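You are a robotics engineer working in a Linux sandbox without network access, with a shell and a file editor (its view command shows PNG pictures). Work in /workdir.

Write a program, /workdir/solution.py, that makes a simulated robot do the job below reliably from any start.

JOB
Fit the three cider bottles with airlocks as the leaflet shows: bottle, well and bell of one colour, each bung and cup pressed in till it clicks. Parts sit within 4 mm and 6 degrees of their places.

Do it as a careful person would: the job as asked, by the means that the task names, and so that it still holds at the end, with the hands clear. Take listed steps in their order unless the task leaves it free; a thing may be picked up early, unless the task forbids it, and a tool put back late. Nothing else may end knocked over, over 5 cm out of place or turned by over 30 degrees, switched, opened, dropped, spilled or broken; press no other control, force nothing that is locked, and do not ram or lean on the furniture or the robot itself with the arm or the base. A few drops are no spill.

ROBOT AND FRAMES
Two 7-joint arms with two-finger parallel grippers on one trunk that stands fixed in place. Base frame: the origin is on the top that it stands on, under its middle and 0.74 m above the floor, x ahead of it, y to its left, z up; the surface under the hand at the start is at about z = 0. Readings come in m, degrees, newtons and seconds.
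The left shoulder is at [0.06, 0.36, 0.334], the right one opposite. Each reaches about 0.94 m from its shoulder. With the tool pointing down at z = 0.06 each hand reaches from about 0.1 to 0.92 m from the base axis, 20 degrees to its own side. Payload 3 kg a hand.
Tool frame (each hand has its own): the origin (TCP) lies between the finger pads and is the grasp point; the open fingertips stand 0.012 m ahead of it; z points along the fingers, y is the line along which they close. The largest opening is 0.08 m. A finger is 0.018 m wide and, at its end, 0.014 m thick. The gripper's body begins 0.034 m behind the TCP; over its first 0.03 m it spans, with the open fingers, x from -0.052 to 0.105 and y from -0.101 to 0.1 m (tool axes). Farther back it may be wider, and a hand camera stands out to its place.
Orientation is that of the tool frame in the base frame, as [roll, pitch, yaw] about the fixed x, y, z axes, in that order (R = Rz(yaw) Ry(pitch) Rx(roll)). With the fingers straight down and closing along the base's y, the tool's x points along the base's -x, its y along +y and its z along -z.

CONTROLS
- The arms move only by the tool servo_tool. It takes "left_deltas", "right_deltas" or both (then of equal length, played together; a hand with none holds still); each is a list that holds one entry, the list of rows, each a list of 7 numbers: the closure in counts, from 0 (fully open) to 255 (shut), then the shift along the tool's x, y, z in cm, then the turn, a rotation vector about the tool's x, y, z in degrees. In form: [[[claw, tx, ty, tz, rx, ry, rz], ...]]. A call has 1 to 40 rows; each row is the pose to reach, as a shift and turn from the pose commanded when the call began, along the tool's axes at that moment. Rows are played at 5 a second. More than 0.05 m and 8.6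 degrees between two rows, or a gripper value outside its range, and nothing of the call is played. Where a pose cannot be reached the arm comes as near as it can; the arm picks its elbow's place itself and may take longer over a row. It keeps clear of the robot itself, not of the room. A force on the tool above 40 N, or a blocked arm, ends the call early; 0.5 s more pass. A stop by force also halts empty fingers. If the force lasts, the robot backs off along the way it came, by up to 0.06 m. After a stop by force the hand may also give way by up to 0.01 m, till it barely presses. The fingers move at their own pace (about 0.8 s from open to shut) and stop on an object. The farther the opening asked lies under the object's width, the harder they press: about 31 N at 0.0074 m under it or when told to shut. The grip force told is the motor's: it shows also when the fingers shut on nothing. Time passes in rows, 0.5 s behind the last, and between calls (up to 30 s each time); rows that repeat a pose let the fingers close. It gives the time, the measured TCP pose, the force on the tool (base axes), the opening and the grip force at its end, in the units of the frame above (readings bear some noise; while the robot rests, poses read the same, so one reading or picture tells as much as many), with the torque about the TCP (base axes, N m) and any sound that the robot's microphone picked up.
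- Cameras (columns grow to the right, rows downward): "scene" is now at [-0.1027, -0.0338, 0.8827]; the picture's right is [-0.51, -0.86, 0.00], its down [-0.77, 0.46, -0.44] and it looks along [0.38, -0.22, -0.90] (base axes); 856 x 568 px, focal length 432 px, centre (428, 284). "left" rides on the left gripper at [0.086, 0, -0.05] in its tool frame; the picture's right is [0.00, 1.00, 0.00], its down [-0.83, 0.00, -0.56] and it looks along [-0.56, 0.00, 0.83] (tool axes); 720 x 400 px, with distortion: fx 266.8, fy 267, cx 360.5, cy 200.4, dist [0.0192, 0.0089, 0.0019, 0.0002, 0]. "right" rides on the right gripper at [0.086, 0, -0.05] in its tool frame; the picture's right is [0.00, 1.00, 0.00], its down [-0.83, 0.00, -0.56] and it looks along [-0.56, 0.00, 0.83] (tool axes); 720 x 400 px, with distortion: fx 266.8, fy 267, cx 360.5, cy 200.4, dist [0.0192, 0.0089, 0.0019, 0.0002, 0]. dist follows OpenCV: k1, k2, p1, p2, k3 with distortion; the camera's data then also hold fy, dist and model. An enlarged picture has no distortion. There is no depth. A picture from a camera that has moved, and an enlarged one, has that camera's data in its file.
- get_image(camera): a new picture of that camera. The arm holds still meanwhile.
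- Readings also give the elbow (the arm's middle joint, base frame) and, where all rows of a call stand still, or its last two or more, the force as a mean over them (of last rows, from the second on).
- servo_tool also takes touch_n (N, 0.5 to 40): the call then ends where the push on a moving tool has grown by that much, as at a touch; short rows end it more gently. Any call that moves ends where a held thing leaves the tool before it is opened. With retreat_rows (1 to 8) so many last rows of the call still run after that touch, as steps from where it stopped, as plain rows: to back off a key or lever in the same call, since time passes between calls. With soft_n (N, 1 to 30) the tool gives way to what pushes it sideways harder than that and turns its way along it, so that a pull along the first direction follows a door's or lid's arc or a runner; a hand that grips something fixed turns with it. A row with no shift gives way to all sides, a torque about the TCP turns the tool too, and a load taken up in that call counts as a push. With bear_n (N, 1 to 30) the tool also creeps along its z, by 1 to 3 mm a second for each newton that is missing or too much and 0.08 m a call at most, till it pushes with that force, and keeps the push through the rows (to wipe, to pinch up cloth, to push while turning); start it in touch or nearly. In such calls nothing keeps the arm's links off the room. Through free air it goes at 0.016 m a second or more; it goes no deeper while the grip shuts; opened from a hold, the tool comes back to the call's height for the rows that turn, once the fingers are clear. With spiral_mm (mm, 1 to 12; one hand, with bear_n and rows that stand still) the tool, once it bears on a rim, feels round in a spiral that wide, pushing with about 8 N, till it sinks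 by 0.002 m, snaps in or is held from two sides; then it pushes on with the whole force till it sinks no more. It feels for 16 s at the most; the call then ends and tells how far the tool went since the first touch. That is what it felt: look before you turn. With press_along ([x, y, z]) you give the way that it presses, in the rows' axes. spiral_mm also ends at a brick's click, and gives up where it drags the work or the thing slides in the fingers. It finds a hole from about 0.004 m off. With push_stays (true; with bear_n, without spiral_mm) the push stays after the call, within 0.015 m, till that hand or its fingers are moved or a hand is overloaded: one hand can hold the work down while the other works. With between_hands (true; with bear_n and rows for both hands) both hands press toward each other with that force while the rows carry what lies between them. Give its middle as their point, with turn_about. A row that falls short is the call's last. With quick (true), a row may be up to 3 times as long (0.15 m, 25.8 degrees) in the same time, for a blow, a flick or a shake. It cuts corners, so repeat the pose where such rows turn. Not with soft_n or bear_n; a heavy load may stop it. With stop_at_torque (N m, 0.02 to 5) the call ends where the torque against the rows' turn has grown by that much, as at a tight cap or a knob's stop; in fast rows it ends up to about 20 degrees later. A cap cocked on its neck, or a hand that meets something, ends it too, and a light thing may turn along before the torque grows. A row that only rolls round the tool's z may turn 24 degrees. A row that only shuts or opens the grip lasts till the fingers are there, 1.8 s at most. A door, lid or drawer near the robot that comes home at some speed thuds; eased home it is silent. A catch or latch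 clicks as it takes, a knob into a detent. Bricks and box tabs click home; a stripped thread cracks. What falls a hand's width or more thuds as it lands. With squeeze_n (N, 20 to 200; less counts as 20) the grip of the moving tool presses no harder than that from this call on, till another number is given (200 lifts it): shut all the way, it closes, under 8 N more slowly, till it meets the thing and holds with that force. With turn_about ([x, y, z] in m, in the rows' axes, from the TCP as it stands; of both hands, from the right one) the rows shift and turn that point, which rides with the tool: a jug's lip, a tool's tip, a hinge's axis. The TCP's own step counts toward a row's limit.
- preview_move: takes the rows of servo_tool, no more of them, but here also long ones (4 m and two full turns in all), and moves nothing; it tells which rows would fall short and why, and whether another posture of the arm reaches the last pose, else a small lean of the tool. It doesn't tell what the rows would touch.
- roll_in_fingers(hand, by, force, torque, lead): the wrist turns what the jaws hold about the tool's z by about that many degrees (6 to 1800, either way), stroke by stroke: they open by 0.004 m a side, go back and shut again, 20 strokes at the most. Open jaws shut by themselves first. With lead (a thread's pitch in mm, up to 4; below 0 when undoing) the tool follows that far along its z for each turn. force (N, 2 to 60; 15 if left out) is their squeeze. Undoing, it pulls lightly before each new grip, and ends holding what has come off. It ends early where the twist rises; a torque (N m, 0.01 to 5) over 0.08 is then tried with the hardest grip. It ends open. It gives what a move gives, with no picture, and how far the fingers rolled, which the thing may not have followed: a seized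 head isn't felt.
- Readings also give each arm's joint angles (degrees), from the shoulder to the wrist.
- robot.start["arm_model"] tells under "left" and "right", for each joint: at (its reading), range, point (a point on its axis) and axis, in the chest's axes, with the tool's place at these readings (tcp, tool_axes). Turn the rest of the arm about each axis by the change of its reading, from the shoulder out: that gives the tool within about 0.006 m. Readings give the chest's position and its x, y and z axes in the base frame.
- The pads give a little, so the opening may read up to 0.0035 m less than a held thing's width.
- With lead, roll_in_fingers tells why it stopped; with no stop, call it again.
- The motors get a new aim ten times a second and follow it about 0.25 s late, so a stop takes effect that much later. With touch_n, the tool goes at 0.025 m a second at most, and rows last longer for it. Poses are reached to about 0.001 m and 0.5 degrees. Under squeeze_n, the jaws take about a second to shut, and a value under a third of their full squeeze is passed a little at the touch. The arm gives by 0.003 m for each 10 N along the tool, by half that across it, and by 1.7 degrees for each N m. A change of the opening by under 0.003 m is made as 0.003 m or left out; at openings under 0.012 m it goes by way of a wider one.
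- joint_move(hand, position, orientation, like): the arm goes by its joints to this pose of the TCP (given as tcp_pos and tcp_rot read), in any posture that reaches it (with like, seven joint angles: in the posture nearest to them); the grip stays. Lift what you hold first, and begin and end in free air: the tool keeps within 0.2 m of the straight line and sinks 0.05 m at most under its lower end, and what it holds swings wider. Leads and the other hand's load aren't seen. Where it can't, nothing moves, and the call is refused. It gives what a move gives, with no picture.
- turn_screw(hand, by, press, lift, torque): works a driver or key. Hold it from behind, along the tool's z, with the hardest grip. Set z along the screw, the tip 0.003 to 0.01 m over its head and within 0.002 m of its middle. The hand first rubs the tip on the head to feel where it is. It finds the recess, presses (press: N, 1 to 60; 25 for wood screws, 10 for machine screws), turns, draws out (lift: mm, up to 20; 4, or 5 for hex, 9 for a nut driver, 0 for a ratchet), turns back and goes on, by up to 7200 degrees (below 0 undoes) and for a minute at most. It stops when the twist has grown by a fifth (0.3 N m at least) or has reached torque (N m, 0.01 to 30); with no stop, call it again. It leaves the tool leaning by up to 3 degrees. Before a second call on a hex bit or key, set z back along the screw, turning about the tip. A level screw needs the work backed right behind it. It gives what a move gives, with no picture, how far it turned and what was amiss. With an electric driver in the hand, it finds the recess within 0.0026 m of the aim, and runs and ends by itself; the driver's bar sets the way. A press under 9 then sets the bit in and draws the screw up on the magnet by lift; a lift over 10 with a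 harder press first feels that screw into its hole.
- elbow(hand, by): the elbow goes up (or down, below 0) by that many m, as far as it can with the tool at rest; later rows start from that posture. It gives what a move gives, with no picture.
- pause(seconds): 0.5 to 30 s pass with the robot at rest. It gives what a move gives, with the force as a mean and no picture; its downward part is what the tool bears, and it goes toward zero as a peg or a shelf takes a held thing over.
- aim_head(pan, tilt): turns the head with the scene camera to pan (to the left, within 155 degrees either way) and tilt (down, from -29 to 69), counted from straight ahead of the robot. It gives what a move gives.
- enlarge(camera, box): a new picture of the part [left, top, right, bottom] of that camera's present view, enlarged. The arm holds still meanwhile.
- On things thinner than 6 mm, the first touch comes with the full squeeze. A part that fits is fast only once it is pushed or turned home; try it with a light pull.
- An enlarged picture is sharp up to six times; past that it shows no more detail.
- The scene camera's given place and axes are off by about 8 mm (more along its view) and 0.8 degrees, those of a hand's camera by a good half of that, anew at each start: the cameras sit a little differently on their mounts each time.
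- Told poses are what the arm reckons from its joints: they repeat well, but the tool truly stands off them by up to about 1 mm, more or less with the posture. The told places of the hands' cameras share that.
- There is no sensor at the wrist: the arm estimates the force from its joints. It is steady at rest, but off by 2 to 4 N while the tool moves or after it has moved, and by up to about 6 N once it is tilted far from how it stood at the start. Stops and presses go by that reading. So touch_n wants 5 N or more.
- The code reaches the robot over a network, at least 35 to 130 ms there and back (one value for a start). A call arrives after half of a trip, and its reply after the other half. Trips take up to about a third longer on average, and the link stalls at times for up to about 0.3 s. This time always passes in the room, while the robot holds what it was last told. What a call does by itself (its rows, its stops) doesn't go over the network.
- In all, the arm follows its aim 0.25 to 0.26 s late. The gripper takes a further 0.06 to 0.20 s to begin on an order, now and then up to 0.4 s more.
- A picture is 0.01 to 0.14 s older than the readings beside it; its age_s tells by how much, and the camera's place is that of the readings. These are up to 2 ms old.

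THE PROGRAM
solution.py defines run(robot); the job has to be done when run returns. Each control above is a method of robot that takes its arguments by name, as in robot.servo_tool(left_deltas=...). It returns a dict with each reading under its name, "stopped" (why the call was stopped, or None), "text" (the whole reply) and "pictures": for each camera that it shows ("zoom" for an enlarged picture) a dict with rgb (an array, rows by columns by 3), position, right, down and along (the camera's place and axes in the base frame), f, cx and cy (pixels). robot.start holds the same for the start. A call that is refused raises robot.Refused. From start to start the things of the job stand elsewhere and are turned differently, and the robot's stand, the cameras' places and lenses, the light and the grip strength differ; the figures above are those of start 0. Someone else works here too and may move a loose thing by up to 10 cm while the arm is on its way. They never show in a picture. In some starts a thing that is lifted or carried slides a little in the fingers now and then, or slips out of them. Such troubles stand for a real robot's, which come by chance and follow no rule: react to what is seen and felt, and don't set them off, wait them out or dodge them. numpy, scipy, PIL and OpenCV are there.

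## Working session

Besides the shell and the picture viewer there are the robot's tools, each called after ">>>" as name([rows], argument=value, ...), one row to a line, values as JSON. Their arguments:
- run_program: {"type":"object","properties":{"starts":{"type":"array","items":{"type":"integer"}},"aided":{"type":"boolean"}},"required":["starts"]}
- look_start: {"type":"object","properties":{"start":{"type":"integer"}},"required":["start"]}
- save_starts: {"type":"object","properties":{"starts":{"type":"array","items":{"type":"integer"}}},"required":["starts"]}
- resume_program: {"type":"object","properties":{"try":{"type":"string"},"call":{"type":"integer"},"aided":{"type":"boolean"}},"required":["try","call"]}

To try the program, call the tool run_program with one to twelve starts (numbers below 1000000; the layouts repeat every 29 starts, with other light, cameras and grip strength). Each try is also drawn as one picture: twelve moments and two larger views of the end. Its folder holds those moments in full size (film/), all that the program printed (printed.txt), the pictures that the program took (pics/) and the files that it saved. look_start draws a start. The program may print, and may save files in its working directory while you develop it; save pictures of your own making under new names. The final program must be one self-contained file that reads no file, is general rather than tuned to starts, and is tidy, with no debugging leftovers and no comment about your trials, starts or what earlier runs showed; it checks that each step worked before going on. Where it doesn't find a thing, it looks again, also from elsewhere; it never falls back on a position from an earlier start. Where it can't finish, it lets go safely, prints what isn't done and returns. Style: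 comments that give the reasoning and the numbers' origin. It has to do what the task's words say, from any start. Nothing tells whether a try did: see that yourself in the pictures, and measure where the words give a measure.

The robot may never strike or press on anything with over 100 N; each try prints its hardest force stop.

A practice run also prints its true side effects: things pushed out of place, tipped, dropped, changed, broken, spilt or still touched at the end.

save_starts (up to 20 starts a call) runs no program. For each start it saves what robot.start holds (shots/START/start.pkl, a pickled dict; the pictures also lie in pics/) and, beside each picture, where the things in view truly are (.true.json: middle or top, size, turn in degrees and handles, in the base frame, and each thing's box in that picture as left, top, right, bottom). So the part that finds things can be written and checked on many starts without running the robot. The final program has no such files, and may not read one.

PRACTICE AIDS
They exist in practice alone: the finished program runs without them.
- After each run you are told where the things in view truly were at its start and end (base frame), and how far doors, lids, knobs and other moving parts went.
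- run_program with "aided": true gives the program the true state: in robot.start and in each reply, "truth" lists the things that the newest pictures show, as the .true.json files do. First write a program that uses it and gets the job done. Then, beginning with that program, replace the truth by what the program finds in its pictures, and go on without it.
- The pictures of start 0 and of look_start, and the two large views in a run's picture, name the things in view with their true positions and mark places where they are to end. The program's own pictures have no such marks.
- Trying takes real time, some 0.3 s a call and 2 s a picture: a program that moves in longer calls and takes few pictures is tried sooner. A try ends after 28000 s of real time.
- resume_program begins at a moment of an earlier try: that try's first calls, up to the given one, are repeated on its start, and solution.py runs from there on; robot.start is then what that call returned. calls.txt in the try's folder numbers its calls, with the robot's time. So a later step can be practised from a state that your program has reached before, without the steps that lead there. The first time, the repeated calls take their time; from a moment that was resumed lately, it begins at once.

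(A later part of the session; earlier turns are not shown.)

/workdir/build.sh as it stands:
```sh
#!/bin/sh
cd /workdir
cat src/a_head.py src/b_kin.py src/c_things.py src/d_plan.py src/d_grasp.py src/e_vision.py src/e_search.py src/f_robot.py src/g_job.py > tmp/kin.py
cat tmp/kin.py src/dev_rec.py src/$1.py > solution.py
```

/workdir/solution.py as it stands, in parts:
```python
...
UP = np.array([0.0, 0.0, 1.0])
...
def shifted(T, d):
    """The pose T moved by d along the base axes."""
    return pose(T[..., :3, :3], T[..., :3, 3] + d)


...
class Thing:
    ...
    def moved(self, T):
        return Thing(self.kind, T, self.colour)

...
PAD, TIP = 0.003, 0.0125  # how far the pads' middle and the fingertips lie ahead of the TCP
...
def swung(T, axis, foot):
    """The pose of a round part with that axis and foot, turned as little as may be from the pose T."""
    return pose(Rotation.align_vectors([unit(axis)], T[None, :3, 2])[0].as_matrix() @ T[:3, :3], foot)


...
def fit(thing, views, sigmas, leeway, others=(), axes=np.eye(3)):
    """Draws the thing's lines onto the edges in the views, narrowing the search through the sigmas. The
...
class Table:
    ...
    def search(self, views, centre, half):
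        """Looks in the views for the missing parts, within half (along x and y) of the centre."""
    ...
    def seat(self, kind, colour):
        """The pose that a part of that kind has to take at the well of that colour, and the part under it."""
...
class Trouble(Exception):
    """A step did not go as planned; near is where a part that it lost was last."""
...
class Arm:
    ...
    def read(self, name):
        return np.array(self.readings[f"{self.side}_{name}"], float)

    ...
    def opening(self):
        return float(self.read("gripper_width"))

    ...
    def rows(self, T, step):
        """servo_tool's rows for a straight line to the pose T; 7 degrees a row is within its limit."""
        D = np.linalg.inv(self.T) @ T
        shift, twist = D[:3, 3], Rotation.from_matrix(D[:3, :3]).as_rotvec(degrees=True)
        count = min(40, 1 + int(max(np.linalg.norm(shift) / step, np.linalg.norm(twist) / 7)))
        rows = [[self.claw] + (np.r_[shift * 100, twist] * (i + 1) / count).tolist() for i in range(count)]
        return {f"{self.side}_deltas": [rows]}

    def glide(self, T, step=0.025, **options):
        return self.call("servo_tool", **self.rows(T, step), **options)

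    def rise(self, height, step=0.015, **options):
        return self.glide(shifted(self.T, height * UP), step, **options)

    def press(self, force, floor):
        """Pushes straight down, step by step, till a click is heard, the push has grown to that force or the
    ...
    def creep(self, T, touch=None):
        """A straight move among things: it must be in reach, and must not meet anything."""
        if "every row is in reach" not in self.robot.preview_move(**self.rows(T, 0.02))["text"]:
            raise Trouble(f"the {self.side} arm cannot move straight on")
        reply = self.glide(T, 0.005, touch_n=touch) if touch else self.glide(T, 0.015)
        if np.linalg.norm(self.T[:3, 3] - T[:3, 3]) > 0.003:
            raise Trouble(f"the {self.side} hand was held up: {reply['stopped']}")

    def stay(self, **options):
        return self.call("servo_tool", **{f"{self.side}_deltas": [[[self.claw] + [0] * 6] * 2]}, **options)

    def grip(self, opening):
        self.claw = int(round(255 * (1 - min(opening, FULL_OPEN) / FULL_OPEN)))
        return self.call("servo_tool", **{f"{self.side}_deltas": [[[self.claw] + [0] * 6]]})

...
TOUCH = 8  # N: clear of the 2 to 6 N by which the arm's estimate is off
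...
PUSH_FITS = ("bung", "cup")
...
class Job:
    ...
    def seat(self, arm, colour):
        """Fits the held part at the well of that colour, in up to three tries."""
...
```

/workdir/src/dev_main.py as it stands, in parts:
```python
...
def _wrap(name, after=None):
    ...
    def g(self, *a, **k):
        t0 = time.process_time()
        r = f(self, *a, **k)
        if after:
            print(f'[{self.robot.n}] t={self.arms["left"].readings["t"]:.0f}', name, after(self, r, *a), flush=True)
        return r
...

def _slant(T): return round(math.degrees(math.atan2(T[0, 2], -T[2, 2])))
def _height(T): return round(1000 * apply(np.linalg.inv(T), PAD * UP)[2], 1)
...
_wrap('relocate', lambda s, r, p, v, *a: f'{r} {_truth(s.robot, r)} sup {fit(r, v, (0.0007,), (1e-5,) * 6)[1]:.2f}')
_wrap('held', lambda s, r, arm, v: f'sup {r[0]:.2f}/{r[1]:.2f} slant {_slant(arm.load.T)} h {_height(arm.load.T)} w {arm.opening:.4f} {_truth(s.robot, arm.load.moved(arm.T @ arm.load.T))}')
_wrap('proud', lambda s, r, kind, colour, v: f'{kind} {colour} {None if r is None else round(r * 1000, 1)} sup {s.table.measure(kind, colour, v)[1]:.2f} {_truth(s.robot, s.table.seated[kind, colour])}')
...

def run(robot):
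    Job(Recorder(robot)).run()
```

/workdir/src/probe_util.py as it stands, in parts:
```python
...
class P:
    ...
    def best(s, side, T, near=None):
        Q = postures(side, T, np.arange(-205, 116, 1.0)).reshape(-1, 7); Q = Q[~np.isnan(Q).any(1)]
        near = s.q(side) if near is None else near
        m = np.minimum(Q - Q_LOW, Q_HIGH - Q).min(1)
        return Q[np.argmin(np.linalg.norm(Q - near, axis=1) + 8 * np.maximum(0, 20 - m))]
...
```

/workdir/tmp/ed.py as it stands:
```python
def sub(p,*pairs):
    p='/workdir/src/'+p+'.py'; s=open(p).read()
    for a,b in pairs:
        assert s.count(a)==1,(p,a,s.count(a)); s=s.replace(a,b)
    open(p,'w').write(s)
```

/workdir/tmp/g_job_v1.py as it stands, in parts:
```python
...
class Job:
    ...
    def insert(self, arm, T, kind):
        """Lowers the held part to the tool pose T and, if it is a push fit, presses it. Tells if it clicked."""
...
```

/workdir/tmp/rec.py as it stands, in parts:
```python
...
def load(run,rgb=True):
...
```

```bash
cd /workdir && cat src/e_search.py
```

```text
# ---------------------------------------------------------------- finding things
def find_flat(kind, views, name, inside, outside, centre, half, yaws):
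    """The leaflet or the board: tries a grid of places and turns for the one at which the pictures have
    the named colour at its points inside and not at those just outside, then fits the best few."""
    places, scores = grid(centre, half, 0.012), []
    probes = np.array([inside, outside])
    for yaw in yaws:
        points = places.reshape(-1, 1, 3) + probes.reshape(-1, 3) @ turn(UP, yaw).T
        seen = np.array([view.likeness(name, points) for view in views]).reshape(len(views), -1, 2, len(inside))
        contrast = np.clip(seen[:, :, 0] - seen[:, :, 1], -0.5, 0.5)
        scores.append(mean_seen(contrast).mean(-1).reshape(places.shape[:2]))
    found = []
    for spot in peaks(np.max(scores, 0), 4, 3, 0.05):
        yaw = yaws[np.argmax(np.array(scores)[(slice(None), *spot)])]
        found.append(fit(Thing(kind, pose(turn(UP, yaw), places[spot])), views, (0.01, 0.005, 0.0025, 0.0012), STANDING))
    return max(found, key=lambda f: f[1], default=(None, 0.0))


def find_leaflet(views, rack):
    """By the white margin of its face, along the foot and up both sides."""
    (foot, _, top), half = SOLIDS["leaflet"][0][0].outline, SOLIDS["leaflet"][0][0].half
    inside = [(foot[0] + 0.008, y, 0.012) for y in np.linspace(-0.19, 0.19, 12)]
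    outside = [(foot[0] - 0.014, y, 0) for _, y, _ in inside]
    for way, (x, z) in itertools.product((1, -1), np.linspace(foot, top, 8)[1:-1]):
        inside.append((x, way * (half - 0.012), z))
        outside.append((x, way * (half + 0.014), z))
    return find_flat("leaflet", views, "white", inside, outside, [0.58, rack.centre[1], 0], (0.16, 0.5),
                     np.arange(-40, 41, 5))


def find_board(views, rack):
    """By the colour of its wood along its rim. It is square, so its sockets tell which way round it lies."""
    inside, outside = (np.concatenate([np.array([(x, y, BOARD_TOP) for y in np.linspace(-0.09, 0.09, 6)]) @ turn(UP, a).T
                                       for a in range(0, 360, 90)]) for x in (0.103, 0.128))
    board, support = find_flat("board", views, "board", inside, outside, [0.33, rack.centre[1], 0], (0.2, 0.58),
                               np.arange(-42, 43, 6))
    if board is None:
        return None, 0.0
    return max((fit(board.moved(board.T @ pose(turn(UP, a), np.zeros(3))), views, (0.0012,), STANDING)
                for a in range(0, 360, 90)), key=lambda f: f[1])


def disc(radius):
    return cv2.getStructuringElement(cv2.MORPH_ELLIPSE, (2 * round(radius) + 1,) * 2)


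CELL = 0.002  # of the grids on which colours are compared with shapes


def paint(view, name, points, hiders):
    """View.likeness on a grid, with the wooden things left unhidden. The cups are of clear plastic: they count
    by how much lighter they are than the ground, which is what is left once all narrower than 50 mm is
    rubbed out. Off the wood only the table counts as ground, or a strip of it would pass for a cup."""
    upright = [thing for thing in hiders if thing.kind not in ("rack", "board")]
    if name != "white":
        return view.likeness(name, points, upright)
    above = []
    for covers in (hiders, upright):
        values = view.likeness(name, points, covers)
        ground = cv2.erode(cv2.medianBlur(np.nan_to_num(values, nan=9), 5), disc(0.025 / CELL))
        above.append(values - cv2.dilate(np.where(ground < 9, ground, -9), disc(0.025 / CELL)))
    return ramp(np.where(np.isnan(above[0]), above[1], above[0]), 0.05, 0.2) * (1 - view.likeness("vivid", points))


def paint_of(kind, colour):
    return colour or {"bung": "bung", "cup": "white"}[kind]


def label_at(colour, views, places):
    """How well a bottle at each of the places (n, 3) accounts for its colour: on the side of its label that
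    faces the camera, and neither beside nor below that. A slanted view shows more of it, and counts more."""
    on = [(0.029 * math.cos(a), 0.029 * math.sin(a), z) for a in np.linspace(-1.2, 1.2, 7) for z in (0.055, 0.093)]
    off = [(0, y, z) for y in (-0.038, 0.038) for z in (0.055, 0.093)] + [(0.029, y, 0.02) for y in (-0.01, 0.01)]
    total, weights = 0.0, 0.1
    for view in views:
        x = unit((view.eye - places) * [1, 1, 0])
        points = (places * [1, 1, 0])[:, None] + np.array(on + off) @ np.stack([x, np.cross(UP, x), 0 * x + UP], 1)
        seen = view.likeness("yellow label" if colour == "yellow" else colour, points).T
        weight = np.minimum((unit(view.eye - places) * x).sum(1), 0.5) * np.isfinite(seen[:len(on)]).mean(0)
        total, weights = total + weight * (mean_seen(seen[:len(on)]) - mean_seen(seen[len(on):])), weights + weight
    return total / weights


def spots(kind, colour, views, centre, half, hiders, count):
    """Places at which the views agree on a blob of the part's colour, at one of the heights it may have."""
    if kind == "bottle":
        points = grid([*centre[:2], 0.084], half, 0.006)
        score = label_at(colour, views, points.reshape(-1, 3)).reshape(points.shape[:2])
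        return [points[spot] for spot in peaks(score, 6, count, 0.1)]
    heights = (0.02, 0.038, 0.054) if kind == "bell" else (0.02, 0.036)
    scores = []
    for z in heights:
        points = grid([*centre[:2], z], half, CELL)
        seen = np.array([paint(view, paint_of(kind, colour), points, hiders) for view in views])
        sight = np.minimum(np.isfinite(seen).sum(0) / min(2, len(views)), 1)
        blob = (np.exp(mean_seen(np.log(seen + 0.1))) - 0.1) * sight
        near, far = (cv2.GaussianBlur(blob, (0, 0), r / CELL) / (cv2.GaussianBlur(sight, (0, 0), r / CELL) + 0.1)
                     for r in (0.009, 0.028))
        scores.append(near - 0.8 * far)
    return [np.r_[points[spot][:2], heights[np.argmax([score[spot] for score in scores])]]
            for spot in peaks(np.max(scores, 0), (0.024 if kind == "bung" else 0.036) / CELL, count, 0.05)]


def ring_of(tilt, count):
    return [turn(UP, 360 * k / count) @ turn([0, 1, 0], tilt) @ UP for k in range(count)]


# Directions that a part's axis may have, some 20 degrees apart.
AXES = np.array([axis for tilt, count in ((0, 1), (30, 9), (50, 14), (68, 18), (90, 18), (110, 18), (130, 14),
                                           (155, 7), (180, 1)) for axis in ring_of(tilt, count)])
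TURNS = np.array([pointing(axis) for axis in AXES])
SKINS = {kind: SOLIDS[kind][0][0].skin(0.0022) for kind in ("bottle", "bung", "cup", "bell")}


def silhouette_scores(part, turns, centres, views, hiders):
    """How much more of its colour the views show within the part's silhouette than round it (at best 1),
    for each of the turns (n, 3, 3) with its middle at each of the centres (n, m, 3)."""
    spot, size, stray = centres.mean((0, 1)), 24, 16 if centres.shape[1] > 1 else 0
    skins = (SKINS[part.kind] - part.middle) @ np.swapaxes(turns, 1, 2)
    each, total = np.arange(len(turns))[:, None], np.zeros(centres.shape[:2])
    for view in views:
        # All is drawn on a plane through the spot, square to the line of sight.
        R, distance = pointing(unit(spot - view.eye)), np.linalg.norm(spot - view.eye)

        def cells(offsets):
            p = offsets @ R
            return np.rint(p[..., :2] * distance / (distance + p[..., 2:]) / CELL).astype(int)

        seen = paint(view, paint_of(part.kind, part.colour), spot + grid(np.zeros(3), 40 * CELL, CELL) @ R.T, hiders)
        seen = np.nan_to_num(seen, nan=0.35)[40 - size - stray:41 + size + stray, 40 - size - stray:41 + size + stray]
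        uv = np.clip(cells(skins) + size, 3, 2 * size - 3)
        inside = np.zeros((len(turns), 2 * size + 1, 2 * size + 1), np.uint8)
        inside[each, uv[..., 1], uv[..., 0]] = 1
        inside = cv2.morphologyEx(inside.reshape(-1, 2 * size + 1), cv2.MORPH_CLOSE, disc(1))
        band = cv2.dilate(inside, disc(3)) - inside
        inside, band = (mask.reshape(len(turns), -1).astype(np.float32) for mask in (inside, band))
        kernels = inside / inside.sum(1, keepdims=True) - band / band.sum(1, keepdims=True)
        windows = np.lib.stride_tricks.sliding_window_view(seen, (2 * size + 1,) * 2)
        scores = (kernels @ windows.reshape(-1, kernels.shape[1]).T).reshape(len(turns), *windows.shape[:2])
        uv = np.clip(cells(centres - spot) + stray, 0, 2 * stray)
        total += scores[each, uv[..., 1], uv[..., 0]] / len(views)
    return total


def guesses(part, views, spot, hiders):
    """The few likeliest ways in which the part may lie near the spot, from its silhouette in every direction."""
    # It lies on the table, on the board or rack, or leans with one end on them.
    heights = np.array([0, 0.008, 0.016]) - ((SKINS[part.kind] - part.middle) @ TURNS[:, 2].T).min(0)[:, None]
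    centres = grid(spot * [1, 1, 0], 0.016, CELL).reshape(-1, 3) + heights[..., None, None] * UP
    centres = centres.reshape(len(AXES), -1, 3)
    scores, out = silhouette_scores(part, TURNS, centres, views, hiders), []
    for k in np.argsort(-scores.max(1)):
        likely = scores[k].max() > max(0.15, scores.max() - 0.15)
        if likely and len(out) < 4 and all(angle_between(AXES[k], other.axis) > 35 for other in out):
            out.append(part.moved(pose(TURNS[k], centres[k, scores[k].argmax()] - TURNS[k] @ part.middle)))
    return out


def best_views(views, point, radius, count):
    """The sharpest views of the point, each from a direction of its own."""
    corners = point + radius * np.array([(0, 0, 0), (1, 0, 0), (-1, 0, 0), (0, 1, 0), (0, -1, 0)])
    chosen = []
    for view in sorted(views, key=lambda v: v.pixel(point)):
        if view.shows(corners).sum() >= 4 and all(angle_between(view.eye - point, v.eye - point) > 4 for v in chosen):
            chosen.append(view)
    return chosen[:count]


# The tilts at which a part lies still on flat ground.
RESTS = {"bung": (0, 65, 90, 180), "bell": (0, 77, 128, 180), "cup": (90, 180)}


def tilted(part, tilt):
    """The part turned about its middle till its axis has that tilt from the vertical."""
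    hinge = np.cross(UP, part.axis + [1e-6, 0, 0])
    R = turn(hinge, tilt - angle_between(UP, part.axis))
    return part.moved(pose(R, part.centre - R @ part.centre) @ part.T)


def lowest(part):
    return apply(part.T, SKINS[part.kind])[:, 2].min()


# The tilts from which a part may be set down: upright if the hand can, else such that it comes to lie on its side.
SET_DOWN = {"bottle": [(0,)], "bung": [(0,), (90, 110)], "bell": [(0,), (77, 92)], "cup": [(90,)]}


def rest_goal(part, spot, tilts):
    """The goal of setting the part down at the spot with one of the tilts, facing any way."""
    poses = []
    for tilt, yaw in itertools.product(tilts, range(0, 360, 20)):
        for flip in (0, 180) if tilt else (0,):
            R = turn(UP, yaw) @ turn([0, 1, 0], tilt) @ turn(UP, flip)
            T = pose(R, spot - R @ part.middle)
            poses.append(shifted(T, (spot[2] + 0.0005 - lowest(part.moved(T))) * UP))
    return Goal(np.array(poses), 0.07, None)


def refine(part, views, things):
    """Fits a part freely, and again as it would rest on the table or the wood. The pictures tell height and
    tilt less well than that, so the second fit is taken unless they clearly speak against it."""
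    if part.kind == "bottle":
        return fit(part, views, (0.002, 0.001, 0.0007), STANDING)
    free, support = fit(part, views, (0.002, 0.0012, 0.0007), (0.005, 0.005, 0.005, 15, 15, 15))
    tilt = angle_between(UP, free.axis)
    rest = tilted(free, min(RESTS[part.kind], key=lambda t: abs(t - tilt)))
    under = [thing.kind for thing in things if thing.distance(rest.centre[None] * [1, 1, 0] + 0.007 * UP)[0] < 0]
    drop = (RACK_TOP if "rack" in under else BOARD_TOP if "board" in under else 0) - lowest(rest)
    if angle_between(rest.axis, free.axis) < 22 and abs(drop) < 0.012:
        rest, rest_support = fit(rest.moved(shifted(rest.T, drop * UP)), views, (0.002, 0.0012, 0.0007),
                                 (0.005, 0.005, 0.0003, 0.2, 0.2, 15))
        if rest_support > 0.95 * support:
            return rest, max(support, rest_support)
    return free, support


def identify(kind, colour, views, spot, hiders, known=None):
    """The part as it most likely lies at the spot, and how well the views bear that out (0 to 1).
    known is how it lay when last seen, which gets the benefit of the doubt."""
    views, best = best_views(views, spot, 0.03, 4), (None, 0.0)
    part = Thing(kind, pose(np.eye(3), spot * [1, 1, 0]), colour)
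    if views and kind == "bottle":
        part, support = fit(part, views, (0.008, 0.004, 0.002, 0.001, 0.0007), STANDING)
        best = part, support * np.clip(4 * label_at(colour, views, part.centre[None])[0], 0, 1)
    elif views:
        for guess in guesses(part, views, spot, hiders) + ([known] if known else []):
            part, support = refine(guess, views, hiders)
            match = silhouette_scores(part, part.T[None, :3, :3], part.centre[None, None], views, hiders)[0, 0]
            score = support * max(match, 0) ** 0.5 * (1.15 if guess is known else 1)
            best = max(best, (part, score), key=lambda found: found[1])
    return best


def clash(a, b):
    """Whether two parts claim the same room."""
    cores = [apply(p.T, np.outer(np.linspace(0.3, 0.85, 5) * p.size[2], UP)) for p in (a, b)]
    return cdist(*cores).min() < 0.3 * (a.size[0] + b.size[0])


PARTS = [(kind, colour) for kind in ("bottle", "bell") for colour in COLOURS] + [("bung", None), ("cup", None)] * 3
# Scores that count as a find: about midway between what a part gets and what its look-alikes do.
SURE = {"bottle": 0.47, "bell": 0.3, "bung": 0.3, "cup": 0.2}

# The share of its lines that a close view bears out while a part is still in its place.
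TRACKED = {"bottle": 0.45, "bell": 0.45, "bung": 0.45, "cup": 0.4}
# The share of a held part's lines that a good fit finds; the glass and the clear plastic show fewer.
HELD = {"bottle": 0.5, "bell": 0.5, "bung": 0.5, "cup": 0.35}


class Table:
    """What is known of the things on the table."""

    def __init__(self, rack, colours, leaflet, board):
        self.rack, self.colours, self.fixed = rack, colours, [rack, leaflet, board, *FEET]
        self.loose = []
        self.seated = {}  # by kind and by the colour of the well

    @property
    def leaflet(self):
        return self.fixed[1]

    @property
    def parts(self):
        return self.loose + list(self.seated.values())

    def missing(self):
        names = list(PARTS)
        for part in self.parts:
            names.remove((part.kind, part.colour))
        return names

    def hiders(self, but=None):
        return self.fixed + [part for part in self.parts if part.kind == "bottle" and part is not but]

    def search(self, views, centre, half):
        """Looks in the views for the missing parts, within half (along x and y) of the centre."""
        wide = [view for view in views if view.wide]
        for kind, colour in dict.fromkeys(self.missing()):
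            count = 4 if kind == "bell" else 10
            found = [identify(kind, colour, views, spot, self.hiders())
                     for spot in spots(kind, colour, wide, centre, half, self.hiders(), count)]
            for part, score in sorted(found, key=lambda f: -f[1]):
                if score > SURE[kind] and (kind, colour) in self.missing() and not any(clash(part, p) for p in self.parts):
                    self.loose.append(part)

    def well(self, colour):
        """The middle of that well's floor."""
        return apply(self.rack.T, [0, (self.colours.index(colour) - 1) * WELL_PITCH, RACK_TOP])

    def seat(self, kind, colour):
        """The pose that a part of that kind has to take at the well of that colour, and the part under it."""
        if kind == "bottle":
            return pose(np.eye(3), self.well(colour)), None
        under = ORDER[ORDER.index(kind) - 1]
        base = self.seated.get((under, colour)) or Thing(under, self.seat(under, colour)[0])
        # What is home stands upright, at a height that follows from the sizes.
        height = self.seat(under, colour)[0][2, 3] + base.size[2] - DEPTHS[kind]
        return pose(np.eye(3), [*apply(base.T, base.size[2] * UP)[:2], height]), base

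    def measure(self, kind, colour, views, held=None, proud=0.0):
        """Fits a part that is taken to sit on its seat, or that much proud of it; the other seated parts and a
        held one may hide some of it. A bottle has 2 mm of play in its well, but stands flat there."""
        others = [self.rack] + [p for name, p in self.seated.items() if name != (kind, colour)] + [held] * bool(held)
        part = self.seated[kind, colour]
        leeway = (0.0015, 0.0015, 0.0003, 0.2, 0.2, 1) if kind == "bottle" else (0.0012, 0.0012, 0.001, 0.7, 0.7, 1)
        part = part.moved(pose(np.eye(3), [*part.T[:2, 3], self.seat(kind, colour)[0][2, 3] + proud]))
        return fit(part, views, (0.0015, 0.001, 0.0005), leeway, others)

    def vacant(self, kind):
        """The wells at which a part of that kind is still to be fitted."""
        return [colour for colour in COLOURS if (kind, colour) not in self.seated]

    def room(self, part, colour):
        """How far the part lies from where the bottle of that colour is to stand."""
        return Thing("bottle", self.seat("bottle", colour)[0]).distance(apply(part.T, SKINS[part.kind])).min()

    def without(self, parts):
        table = copy.copy(self)
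        table.loose = [part for part in self.loose if part not in parts]
        return table

    def goal(self, kind, colour):
        T, base = self.seat(kind, colour)
        return Goal(spun(T, 15), DEPTHS[kind] + HOVER, base)

    def foreseen(self, part, T):
        """The table as it will be once the steps before the part's are done, with the part at the pose T."""
        step = ORDER.index(part.kind)
        table = self.without([p for p in self.loose if p is part or ORDER.index(p.kind) < step])
        table.loose.append(part.moved(T))
        table.seated = {(kind, colour): Thing(kind, self.seat(kind, colour)[0])
                        for kind in ORDER[:step] for colour in COLOURS} | self.seated
        return table

    def free_spots(self, part):
        """Places to set a part down, the best first: roomy now and once the bottles are in, and near the rack.
        The bounds keep them within the stretch of table that the parts are laid out on."""
        points = grid([0.32, self.rack.centre[1], 0.03], (0.16, 0.54), 0.01)
        flat, room = points.reshape(-1, 3), []
        for thing in self.fixed + self.parts + [Thing("bottle", self.seat("bottle", c)[0]) for c in COLOURS]:
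            if thing is not part:
                room.append(thing.distance(flat) / (0.13 if thing.size[2] > 0.1 else 0.075))
        room = np.min(room + [POST.distance(flat) / 0.13], 0).reshape(points.shape[:2])
        score = np.minimum(room, 1) - 0.6 * np.linalg.norm(points - self.rack.centre, axis=-1) - 9 * (room < 0.55)
        return [points[spot] * [1, 1, 0] for spot in peaks(score, 8, 6, -1)]
```

```bash
cd /workdir && cat tmp/ed.py && cat tmp/rec.py | head -40 && ls && ls tries 2>/dev/null | tail -8; cat tmp/t35.py
```

```text
def sub(p,*pairs):
    p='/workdir/src/'+p+'.py'; s=open(p).read()
    for a,b in pairs:
        assert s.count(a)==1,(p,a,s.count(a)); s=s.replace(a,b)
    open(p,'w').write(s)
import pickle,glob,cv2,numpy as np
def load(run,rgb=True):
    L=[]; f=open(run+'/log.pkl','rb')
    while True:
        try: L.append(pickle.load(f))
        except Exception: break
    if rgb:
        import os
        files=sorted(glob.glob(run+'/pics/*.png'),key=lambda f:int(os.path.basename(f).split('_')[0]))[3:]
        for n,(name,k,r) in enumerate(L):
            if isinstance(r,dict):
                for c,p in r['pictures'].items():
                    fn=f'{run}/pics/000_{c}.png' if n==0 else files.pop(0) if files else ''
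                    p['file']=fn; im=cv2.imread(fn) if fn else None
                    p['rgb']=None if im is None else np.ascontiguousarray(im[:,:,::-1])
    return L
def views_of(L,K):
    R=dict(L[0][2]); arms={s:K.Arm(None,s,R) for s in K.SIDES}; V=[]
    for n,(name,k,r) in enumerate(L):
        if not isinstance(r,dict): continue
        if name=='enlarge':
            a=arms[k['camera']]
            v=K.View(r['pictures']['zoom'],a,np.concatenate([K.body_balls(b.side,b.q,b.hand) for b in arms.values()]+[K.POST.balls])); v.n=n; v.truth=r.get('truth'); v.box=k['box']; v.tool=a.T; V.append(v)
        elif name!='get_image': R.update(r)
    return arms,V

def draw(K,view,things,scale=1.0,crop=None,col=(0,255,255),hide=True):
    im=np.ascontiguousarray((np.clip(view.rgb,0,1)*255).astype(np.uint8)[:,:,::-1]); o=np.zeros(2)
    if crop is not None:
        c,r=crop; uv=view.project(np.array([c]))[0]; h=r/view.pixel(c); o=uv-h; scale=scale/(2*h)
        im=cv2.warpAffine(im,np.array([[scale,0,-o[0]*scale],[0,scale,-o[1]*scale]]),(int(2*h*scale+.5),)*2,flags=cv2.INTER_CUBIC)
    elif scale!=1: im=cv2.resize(im,None,fx=scale,fy=scale,interpolation=cv2.INTER_CUBIC); o=-np.ones(2)*(scale-1)/2/scale
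    for t in things:
        c=K.Contour(t,view)
        if not len(c.points): continue
        for p in (view.project(K.apply(t.T,c.points))-o)*scale:
            cv2.circle(im,(int(p[0]*8),int(p[1]*8)),8,col,-1,cv2.LINE_AA,3)
    return im
RUNS=['016_start116','018_start117','017_start118','017_start119','018_start120','016_start121','018_start122','018_start124','018_start126','018_start128','018_start132','018_start139','018_start140','018_start142','018_start143','018_start144']
def truths(L):
build.sh
pics
runs
shots
solution.py
src
start0
tmp
import sys,time,pickle; sys.path.insert(0,'/workdir/tmp')
import kin as K, numpy as np, rec
from kin import *
def slant(h): return round(np.degrees(np.arctan2(h.T[0,2],-h.T[2,2])))
def height(h): return round(1000*K.apply(np.linalg.inv(h.T),K.PAD*K.UP)[2])
class J(K.Job):
    def __init__(s,t): s.table=t; s.failed={x:[] for x in K.SIDES}; s.passed=[]; s.line=''; s.active=type('A',(),{'side':'right'}); s.n=0; s.worst=0
    def transfer(s,m,colour=None):
        t=s.table; t.loose.remove(m.part); p=m.part.moved(m.place.T@m.place.hold.T); s.active.side=m.side; s.n+=not colour
        if m.cost>7: s.line+=f" {m.part.kind[:3]}{'' if colour else '>'}:{m.cost:.0f}"+('p' if m.pick.hold.pinch else '')+('s%d'%np.degrees(np.arcsin(np.clip(m.pick.hold.T[1,2],-1,1))) if abs(m.pick.hold.T[1,2])>.1 else '')
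        if colour: t.seated[p.kind,colour]=p
        else: t.loose.append(p)
def layout(seed):
    run=rec.RUNS[seed%16]; rng=np.random.default_rng(seed)
    P=[K.Thing(*a) for a in pickle.load(open(f'/workdir/tmp/things_{run}.pkl','rb'))]
    t=K.Table(P[0],('red','yellow','green'),P[1],P[2])
    if seed<16: t.loose=P[3:]; return t
    t.loose=[p for p in P[3:] if p.kind=='bottle']
    for p in P[3:]:
        while p.kind!='bottle':
            q=tilted(p,min(RESTS[p.kind],key=lambda a:abs(a-angle_between(p.axis,UP)))); R=turn(UP,rng.uniform(0,360))
            q=q.moved(pose(R,q.centre-R@q.centre+np.r_[rng.normal(0,.03,2),0])@q.T); c=q.centre
            z=max([0]+[h for o,h in((t.rack,.016),(t.fixed[2],.015)) if o.distance(c[None]*[1,1,0]+.007*UP)[0]<0])
            q=q.moved(shifted(q.T,(z+.0005-lowest(q))*UP)); S=apply(q.T,SKINS[q.kind])
            if min(o.distance(S).min() for o in t.fixed+t.loose+[POST])>-.0005 and min(np.hypot(S[:,0]-.06,S[:,1]-y).min() for y in(.36,-.36))>.1 and .12<c[0]<.565: t.loose.append(q); break
    return t
def dry(seed):
    t=layout(seed); t0=time.time(); j=J(t); n=0
    try:
        for kind in K.ORDER:
            while any(p.kind==kind for p in t.loose):
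                j.transfer(*j.next_move(kind)); n+=1
                if n>28: raise Trouble('endless')
            for c in K.COLOURS: t.seated.setdefault((kind,c),K.Thing(kind,t.seat(kind,c)[0]))
    except K.Trouble as e: j.line+=f' !!{e} '+str([(np.round(p.centre,3).tolist(),round(K.angle_between(p.axis,K.UP))) for p in t.loose if p.kind in str(e)][:3])
    print(seed,'%.0fs'%(time.time()-t0),'aside',j.n,j.line,flush=True); return j
if __name__=='__main__':
    for a in sys.argv[1:]: dry(int(a))
```

```bash
cd /workdir && cat > tmp/e1.py <<'EOF'
import sys; sys.path.insert(0,'/workdir/tmp')
from ed import sub
sub('f_robot',
('''        self.near = near

''','''        self.near = near


class Refusal(Trouble):
    """The robot has refused a call, and nothing has moved."""

'''),
('''    def call(self, control, **arguments):
        reply = getattr(self.robot, control)(**arguments)
        self.readings.update(reply)
        self.clicks += bool(re.search("^heard.*(snap|click)", reply["text"], re.MULTILINE))
        if self.load and self.opening < 0.006:
''','''    @property
    def gripping(self):
        """Whether the fingers press, and not on each other: nothing here is thinner than a cup's stem, 8 mm."""
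        return self.opening > 0.004 and self.read("grip_force") > 1.0

    def ask(self, control, **arguments):
        try:
            return getattr(self.robot, control)(**arguments)
        except self.robot.Refused as refusal:
            raise Refusal(f"{control} is refused for the {self.side} arm: {refusal}") from None

    def call(self, control, **arguments):
        """A call that moves the arm. It keeps the readings, and notices clicks and the loss of a held part."""
        reply = self.ask(control, **arguments)
        self.readings.update(reply)
        self.clicks += bool(re.search("^heard.*(snap|click)", reply["text"], re.MULTILINE))
        if self.load and not self.gripping:
'''),
('''        if "every row is in reach" not in self.robot.preview_move(**self.rows(T, 0.02))["text"]:
''','''        if "every row is in reach" not in self.ask("preview_move", **self.rows(T, 0.02))["text"]:
'''),
('''            except self.robot.Refused as refusal:
                stride /= 2
                if stride < 0.2:
                    raise Trouble(f"the {self.side} arm refuses a move: {refusal}")
                continue
''','''            except Refusal:
                if stride > 0.3:
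                    stride /= 2
                    continue
                # Over so short a way, a straight line of the tool is much the same.
                reply = self.creep(T)
'''),
('''            raise Trouble(f"the {self.side} hand was held up: {reply['stopped']}")
''','''            raise Trouble(f"the {self.side} hand was held up: {reply['stopped']}")
        return reply
'''),
('''        reply = self.robot.enlarge(camera=self.side, box=[float(v) for v in box])
        return reply["pictures"]["zoom"]
''','''        return self.ask("enlarge", camera=self.side, box=[float(v) for v in box])["pictures"]["zoom"]
'''),
('''    def swing(self, goal):
''','''    def close_on(self, hold):
        """Closes the fingers for that hold, and tells whether they have met what they should."""
        if hold.pinch:
            # The fingertips feel their way down to the well's rim and keep a hair above it. They close only
            # 2.5 mm on the rubber, which gives about 4 N: a harder grip squeezes it out.
            self.rise(-0.0045, 0.001, touch_n=6)
            self.rise(0.0003)
            self.grip(hold.width - 0.0025)
        else:
            self.grip(0)
        # Rubber gives by a quarter, and a part that is taken by a corner may turn to a narrower width.
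        return self.gripping and 0.4 * hold.width < self.opening < hold.width + 0.004

    def swing(self, goal):
'''))
sub('g_job',
('''        """Measures how the part sits in the fingers, which squash it to their opening. It is taken to be
        about as it was grasped, unless the view bears out a slip clearly better."""
        to_base = arm.T @ np.diag([1, min((arm.opening + 0.001) / arm.hold.width, 1), 1, 1])
''','''        """Measures how the part sits in the fingers, which squash a bung to their opening. It is taken to be
        about as it was grasped, unless the view bears out a slip clearly better."""
        squash = np.clip((arm.opening + 0.001) / arm.hold.width, 0.75, 1) if arm.load.kind == "bung" else 1
        to_base = arm.T @ np.diag([1, squash, 1, 1])
'''),
('''        arm.load = arm.load.moved(in_hand(T[:3, 2], T[:3, 3]))
        if slipped:
            arm.hold = arm.hold._replace(T=arm.load.T)
        return fits[0][1], best[1]
''','''        arm.load = arm.load.moved(swung(arm.hold.T, T[:3, 2], T[:3, 3]))
        if slipped:
            arm.hold = arm.hold._replace(T=arm.load.T)
'''),
('''            arm.grip(0)
            # Rubber gives by a quarter of its width, and the pads by 3.5 mm.
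            if not 0.7 * stance.hold.width - 0.0035 < arm.opening < stance.hold.width + 0.004:
''','''            if not arm.close_on(stance.hold):
'''),
('''        # The pads have set its axis midway between them.
        T = np.linalg.inv(arm.T) @ part.T
        arm.hold = stance.hold._replace(T=in_hand(T[:3, 2] * [1, 0, 1], T[:3, 3] * [1, 0, 1]))
''','''        # Along the line in which they close, the pads have set it as planned.
        T = np.linalg.inv(arm.T) @ part.T
        T[1] = stance.hold.T[1]
        arm.hold = stance.hold._replace(T=swung(stance.hold.T, T[:3, 2], T[:3, 3]))
'''),
('''        arm.creep(shifted(T, 0.012 * UP))
        arm.glide(shifted(T, -0.001 * UP), 0.003, touch_n=TOUCH)
        if arm.T[2, 3] - T[2, 3] > 0.006:
''','''        arm.creep(shifted(T, 0.02 * UP))
        arm.glide(shifted(T, -0.002 * UP), 0.003, touch_n=TOUCH)
        if arm.T[2, 3] - T[2, 3] > 0.014:
'''),
('''        """Lowers the held part toward the tool pose T till it bears. Tells whether it has found its hole:
        a push fit is then at least 6 mm in, and a loose fit within 5 mm of its seat."""
        push_fit = arm.load.kind in PUSH_FITS
        for feel in (False, True):
            if feel:
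                arm.stay(bear_n=10, spiral_mm=5, press_along=(arm.T[:3, :3].T @ -UP).tolist())
            arm.glide(shifted(arm.T, (T[2, 3] - 0.003 - arm.T[2, 3]) * UP) if feel else shifted(T, -0.003 * UP),
                      0.003, touch_n=TOUCH)
            if push_fit and arm.T[2, 3] - T[2, 3] > 0.008:
                arm.press(11, T[2, 3] + 0.007)
            if arm.T[2, 3] - T[2, 3] < (0.009 if push_fit else 0.005):
                return True
        return False
''','''        """Lowers the held part toward the tool pose T till it bears, and feels round for the hole if it has
        met the rim. Tells whether it is in."""
        height, entered = T[2, 3], ENTERED[arm.load.kind]
        for feel in (False, True):
            if feel:
                arm.stay(bear_n=10, spiral_mm=5, press_along=(arm.T[:3, :3].T @ -UP).tolist())
                T = shifted(arm.T, (height - arm.T[2, 3]) * UP)
            arm.glide(shifted(T, -0.005 * UP), 0.003, touch_n=TOUCH)
            # A touch may be no more than a rub on the way in, which a gentle push overcomes.
            if entered - 0.001 < arm.T[2, 3] - height < 0.018:
                arm.press(11, height + entered - 0.002)
            if arm.T[2, 3] - height < entered:
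                return True
        return False
'''),
('''PUSH_FITS = ("bung", "cup")
''','''PUSH_FITS = ("bung", "cup")
# This near its seat, a part has found its hole: a push fit is then 6 mm in, a bottle 18 mm.
ENTERED = {"bottle": 0.012, "bung": 0.009, "cup": 0.009, "bell": 0.005}
'''),
('''(part.size[2] + 0.012) * UP)''','''(part.size[2] + TIP) * UP)'''),
('''                if troubles > 15:''','''                if troubles > 25:'''),
)
EOF
python3 tmp/e1.py
cat > src/dev_rec.py <<'EOF'


import pickle, time
np.set_printoptions(precision=4, suppress=True, linewidth=170)
_dev = []
def dev(*a):
    if not _dev: _dev.append(open('dev.txt', 'w'))
    print(*a, file=_dev[0], flush=True)
class Recorder:
    def __init__(s, robot):
        s.r = robot; s.Refused = robot.Refused; s.start = robot.start; s.f = open('log.pkl', 'wb'); s.n = 0; s.seen = None
        s.dump(('start', {}, robot.start))
    def dump(s, e):
        name, k, r = e
        if isinstance(r, dict):
            r = dict(r); r['pictures'] = {c: {a: b for a, b in p.items() if a != 'rgb'} for c, p in r.get('pictures', {}).items()}
        pickle.dump((name, k, r), s.f); s.f.flush()
    def __getattr__(s, name):
        def f(**k):
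            s.n += 1
            try: r = getattr(s.r, name)(**k)
            except s.Refused as e:
                s.dump((name, k, str(e))); dev(f'[{s.n}] REFUSED', name, e); raise
            s.dump((name, k, r)); s.last = r
            if r.get('truth'): s.seen = r['truth']
            ex = [l for l in r['text'].split('\n') if l and not l.startswith(('left_', 'right_', 'chest', 'head', 't:', 'left joints', 'right joints'))]
            if ex and name not in ('enlarge', 'get_image') and ex != ['every row is in reach']: dev(f'[{s.n}]', name, [e.replace('the force on the tool changed by as much as was asked', 'TOUCH').split('; the commanded')[0] for e in ex])
            return r
        return f
EOF
python3 - <<'EOF'
p='/workdir/src/dev_main.py'; s=open(p).read()
s=s.replace('print(','dev(').replace(', flush=True','')
s=s.replace("f'sup {r[0]:.2f}/{r[1]:.2f} slant","f'sup {_sup(s, arm, v):.2f} slant").replace("w {arm.opening:.4f}","y {arm.load.T[1, 3] * 1000:.1f}/{arm.load.T[1, 2]:.2f} w {arm.opening:.4f} g {arm.read(\"grip_force\")}")
s=s.replace("def _slant(T)","def _sup(s, arm, v): return fit(arm.carried, [v], (0.0005,), (1e-5,) * 6)[1]\ndef _slant(T)")
s=s.replace("def run(robot):\n    Job(Recorder(robot)).run()","""_init = Trouble.__init__
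def _ti(self, text, near=None):
    _init(self, text, near)
    if _dev: dev('TROUBLE', text, near)
Trouble.__init__ = _ti


def run(robot):
    Job(Recorder(robot)).run()""")
open(p,'w').write(s)
EOF
./build.sh dev_main && export OMP_NUM_THREADS=1 OPENBLAS_NUM_THREADS=1 && python3 -c "import solution" && python3 -m pyflakes solution.py 2>&1 | head; ls runs | tail -5; ls runs/021_start147 | head; grep -n in_hand src/*.py | grep -v look_in
```

```text
python3.13: No module named pyflakes
021_start151
022_start146
023_start150
024_start150
025_start150
calls.txt
film
film.png
log.pkl
pics
printed.txt
solution.py
```

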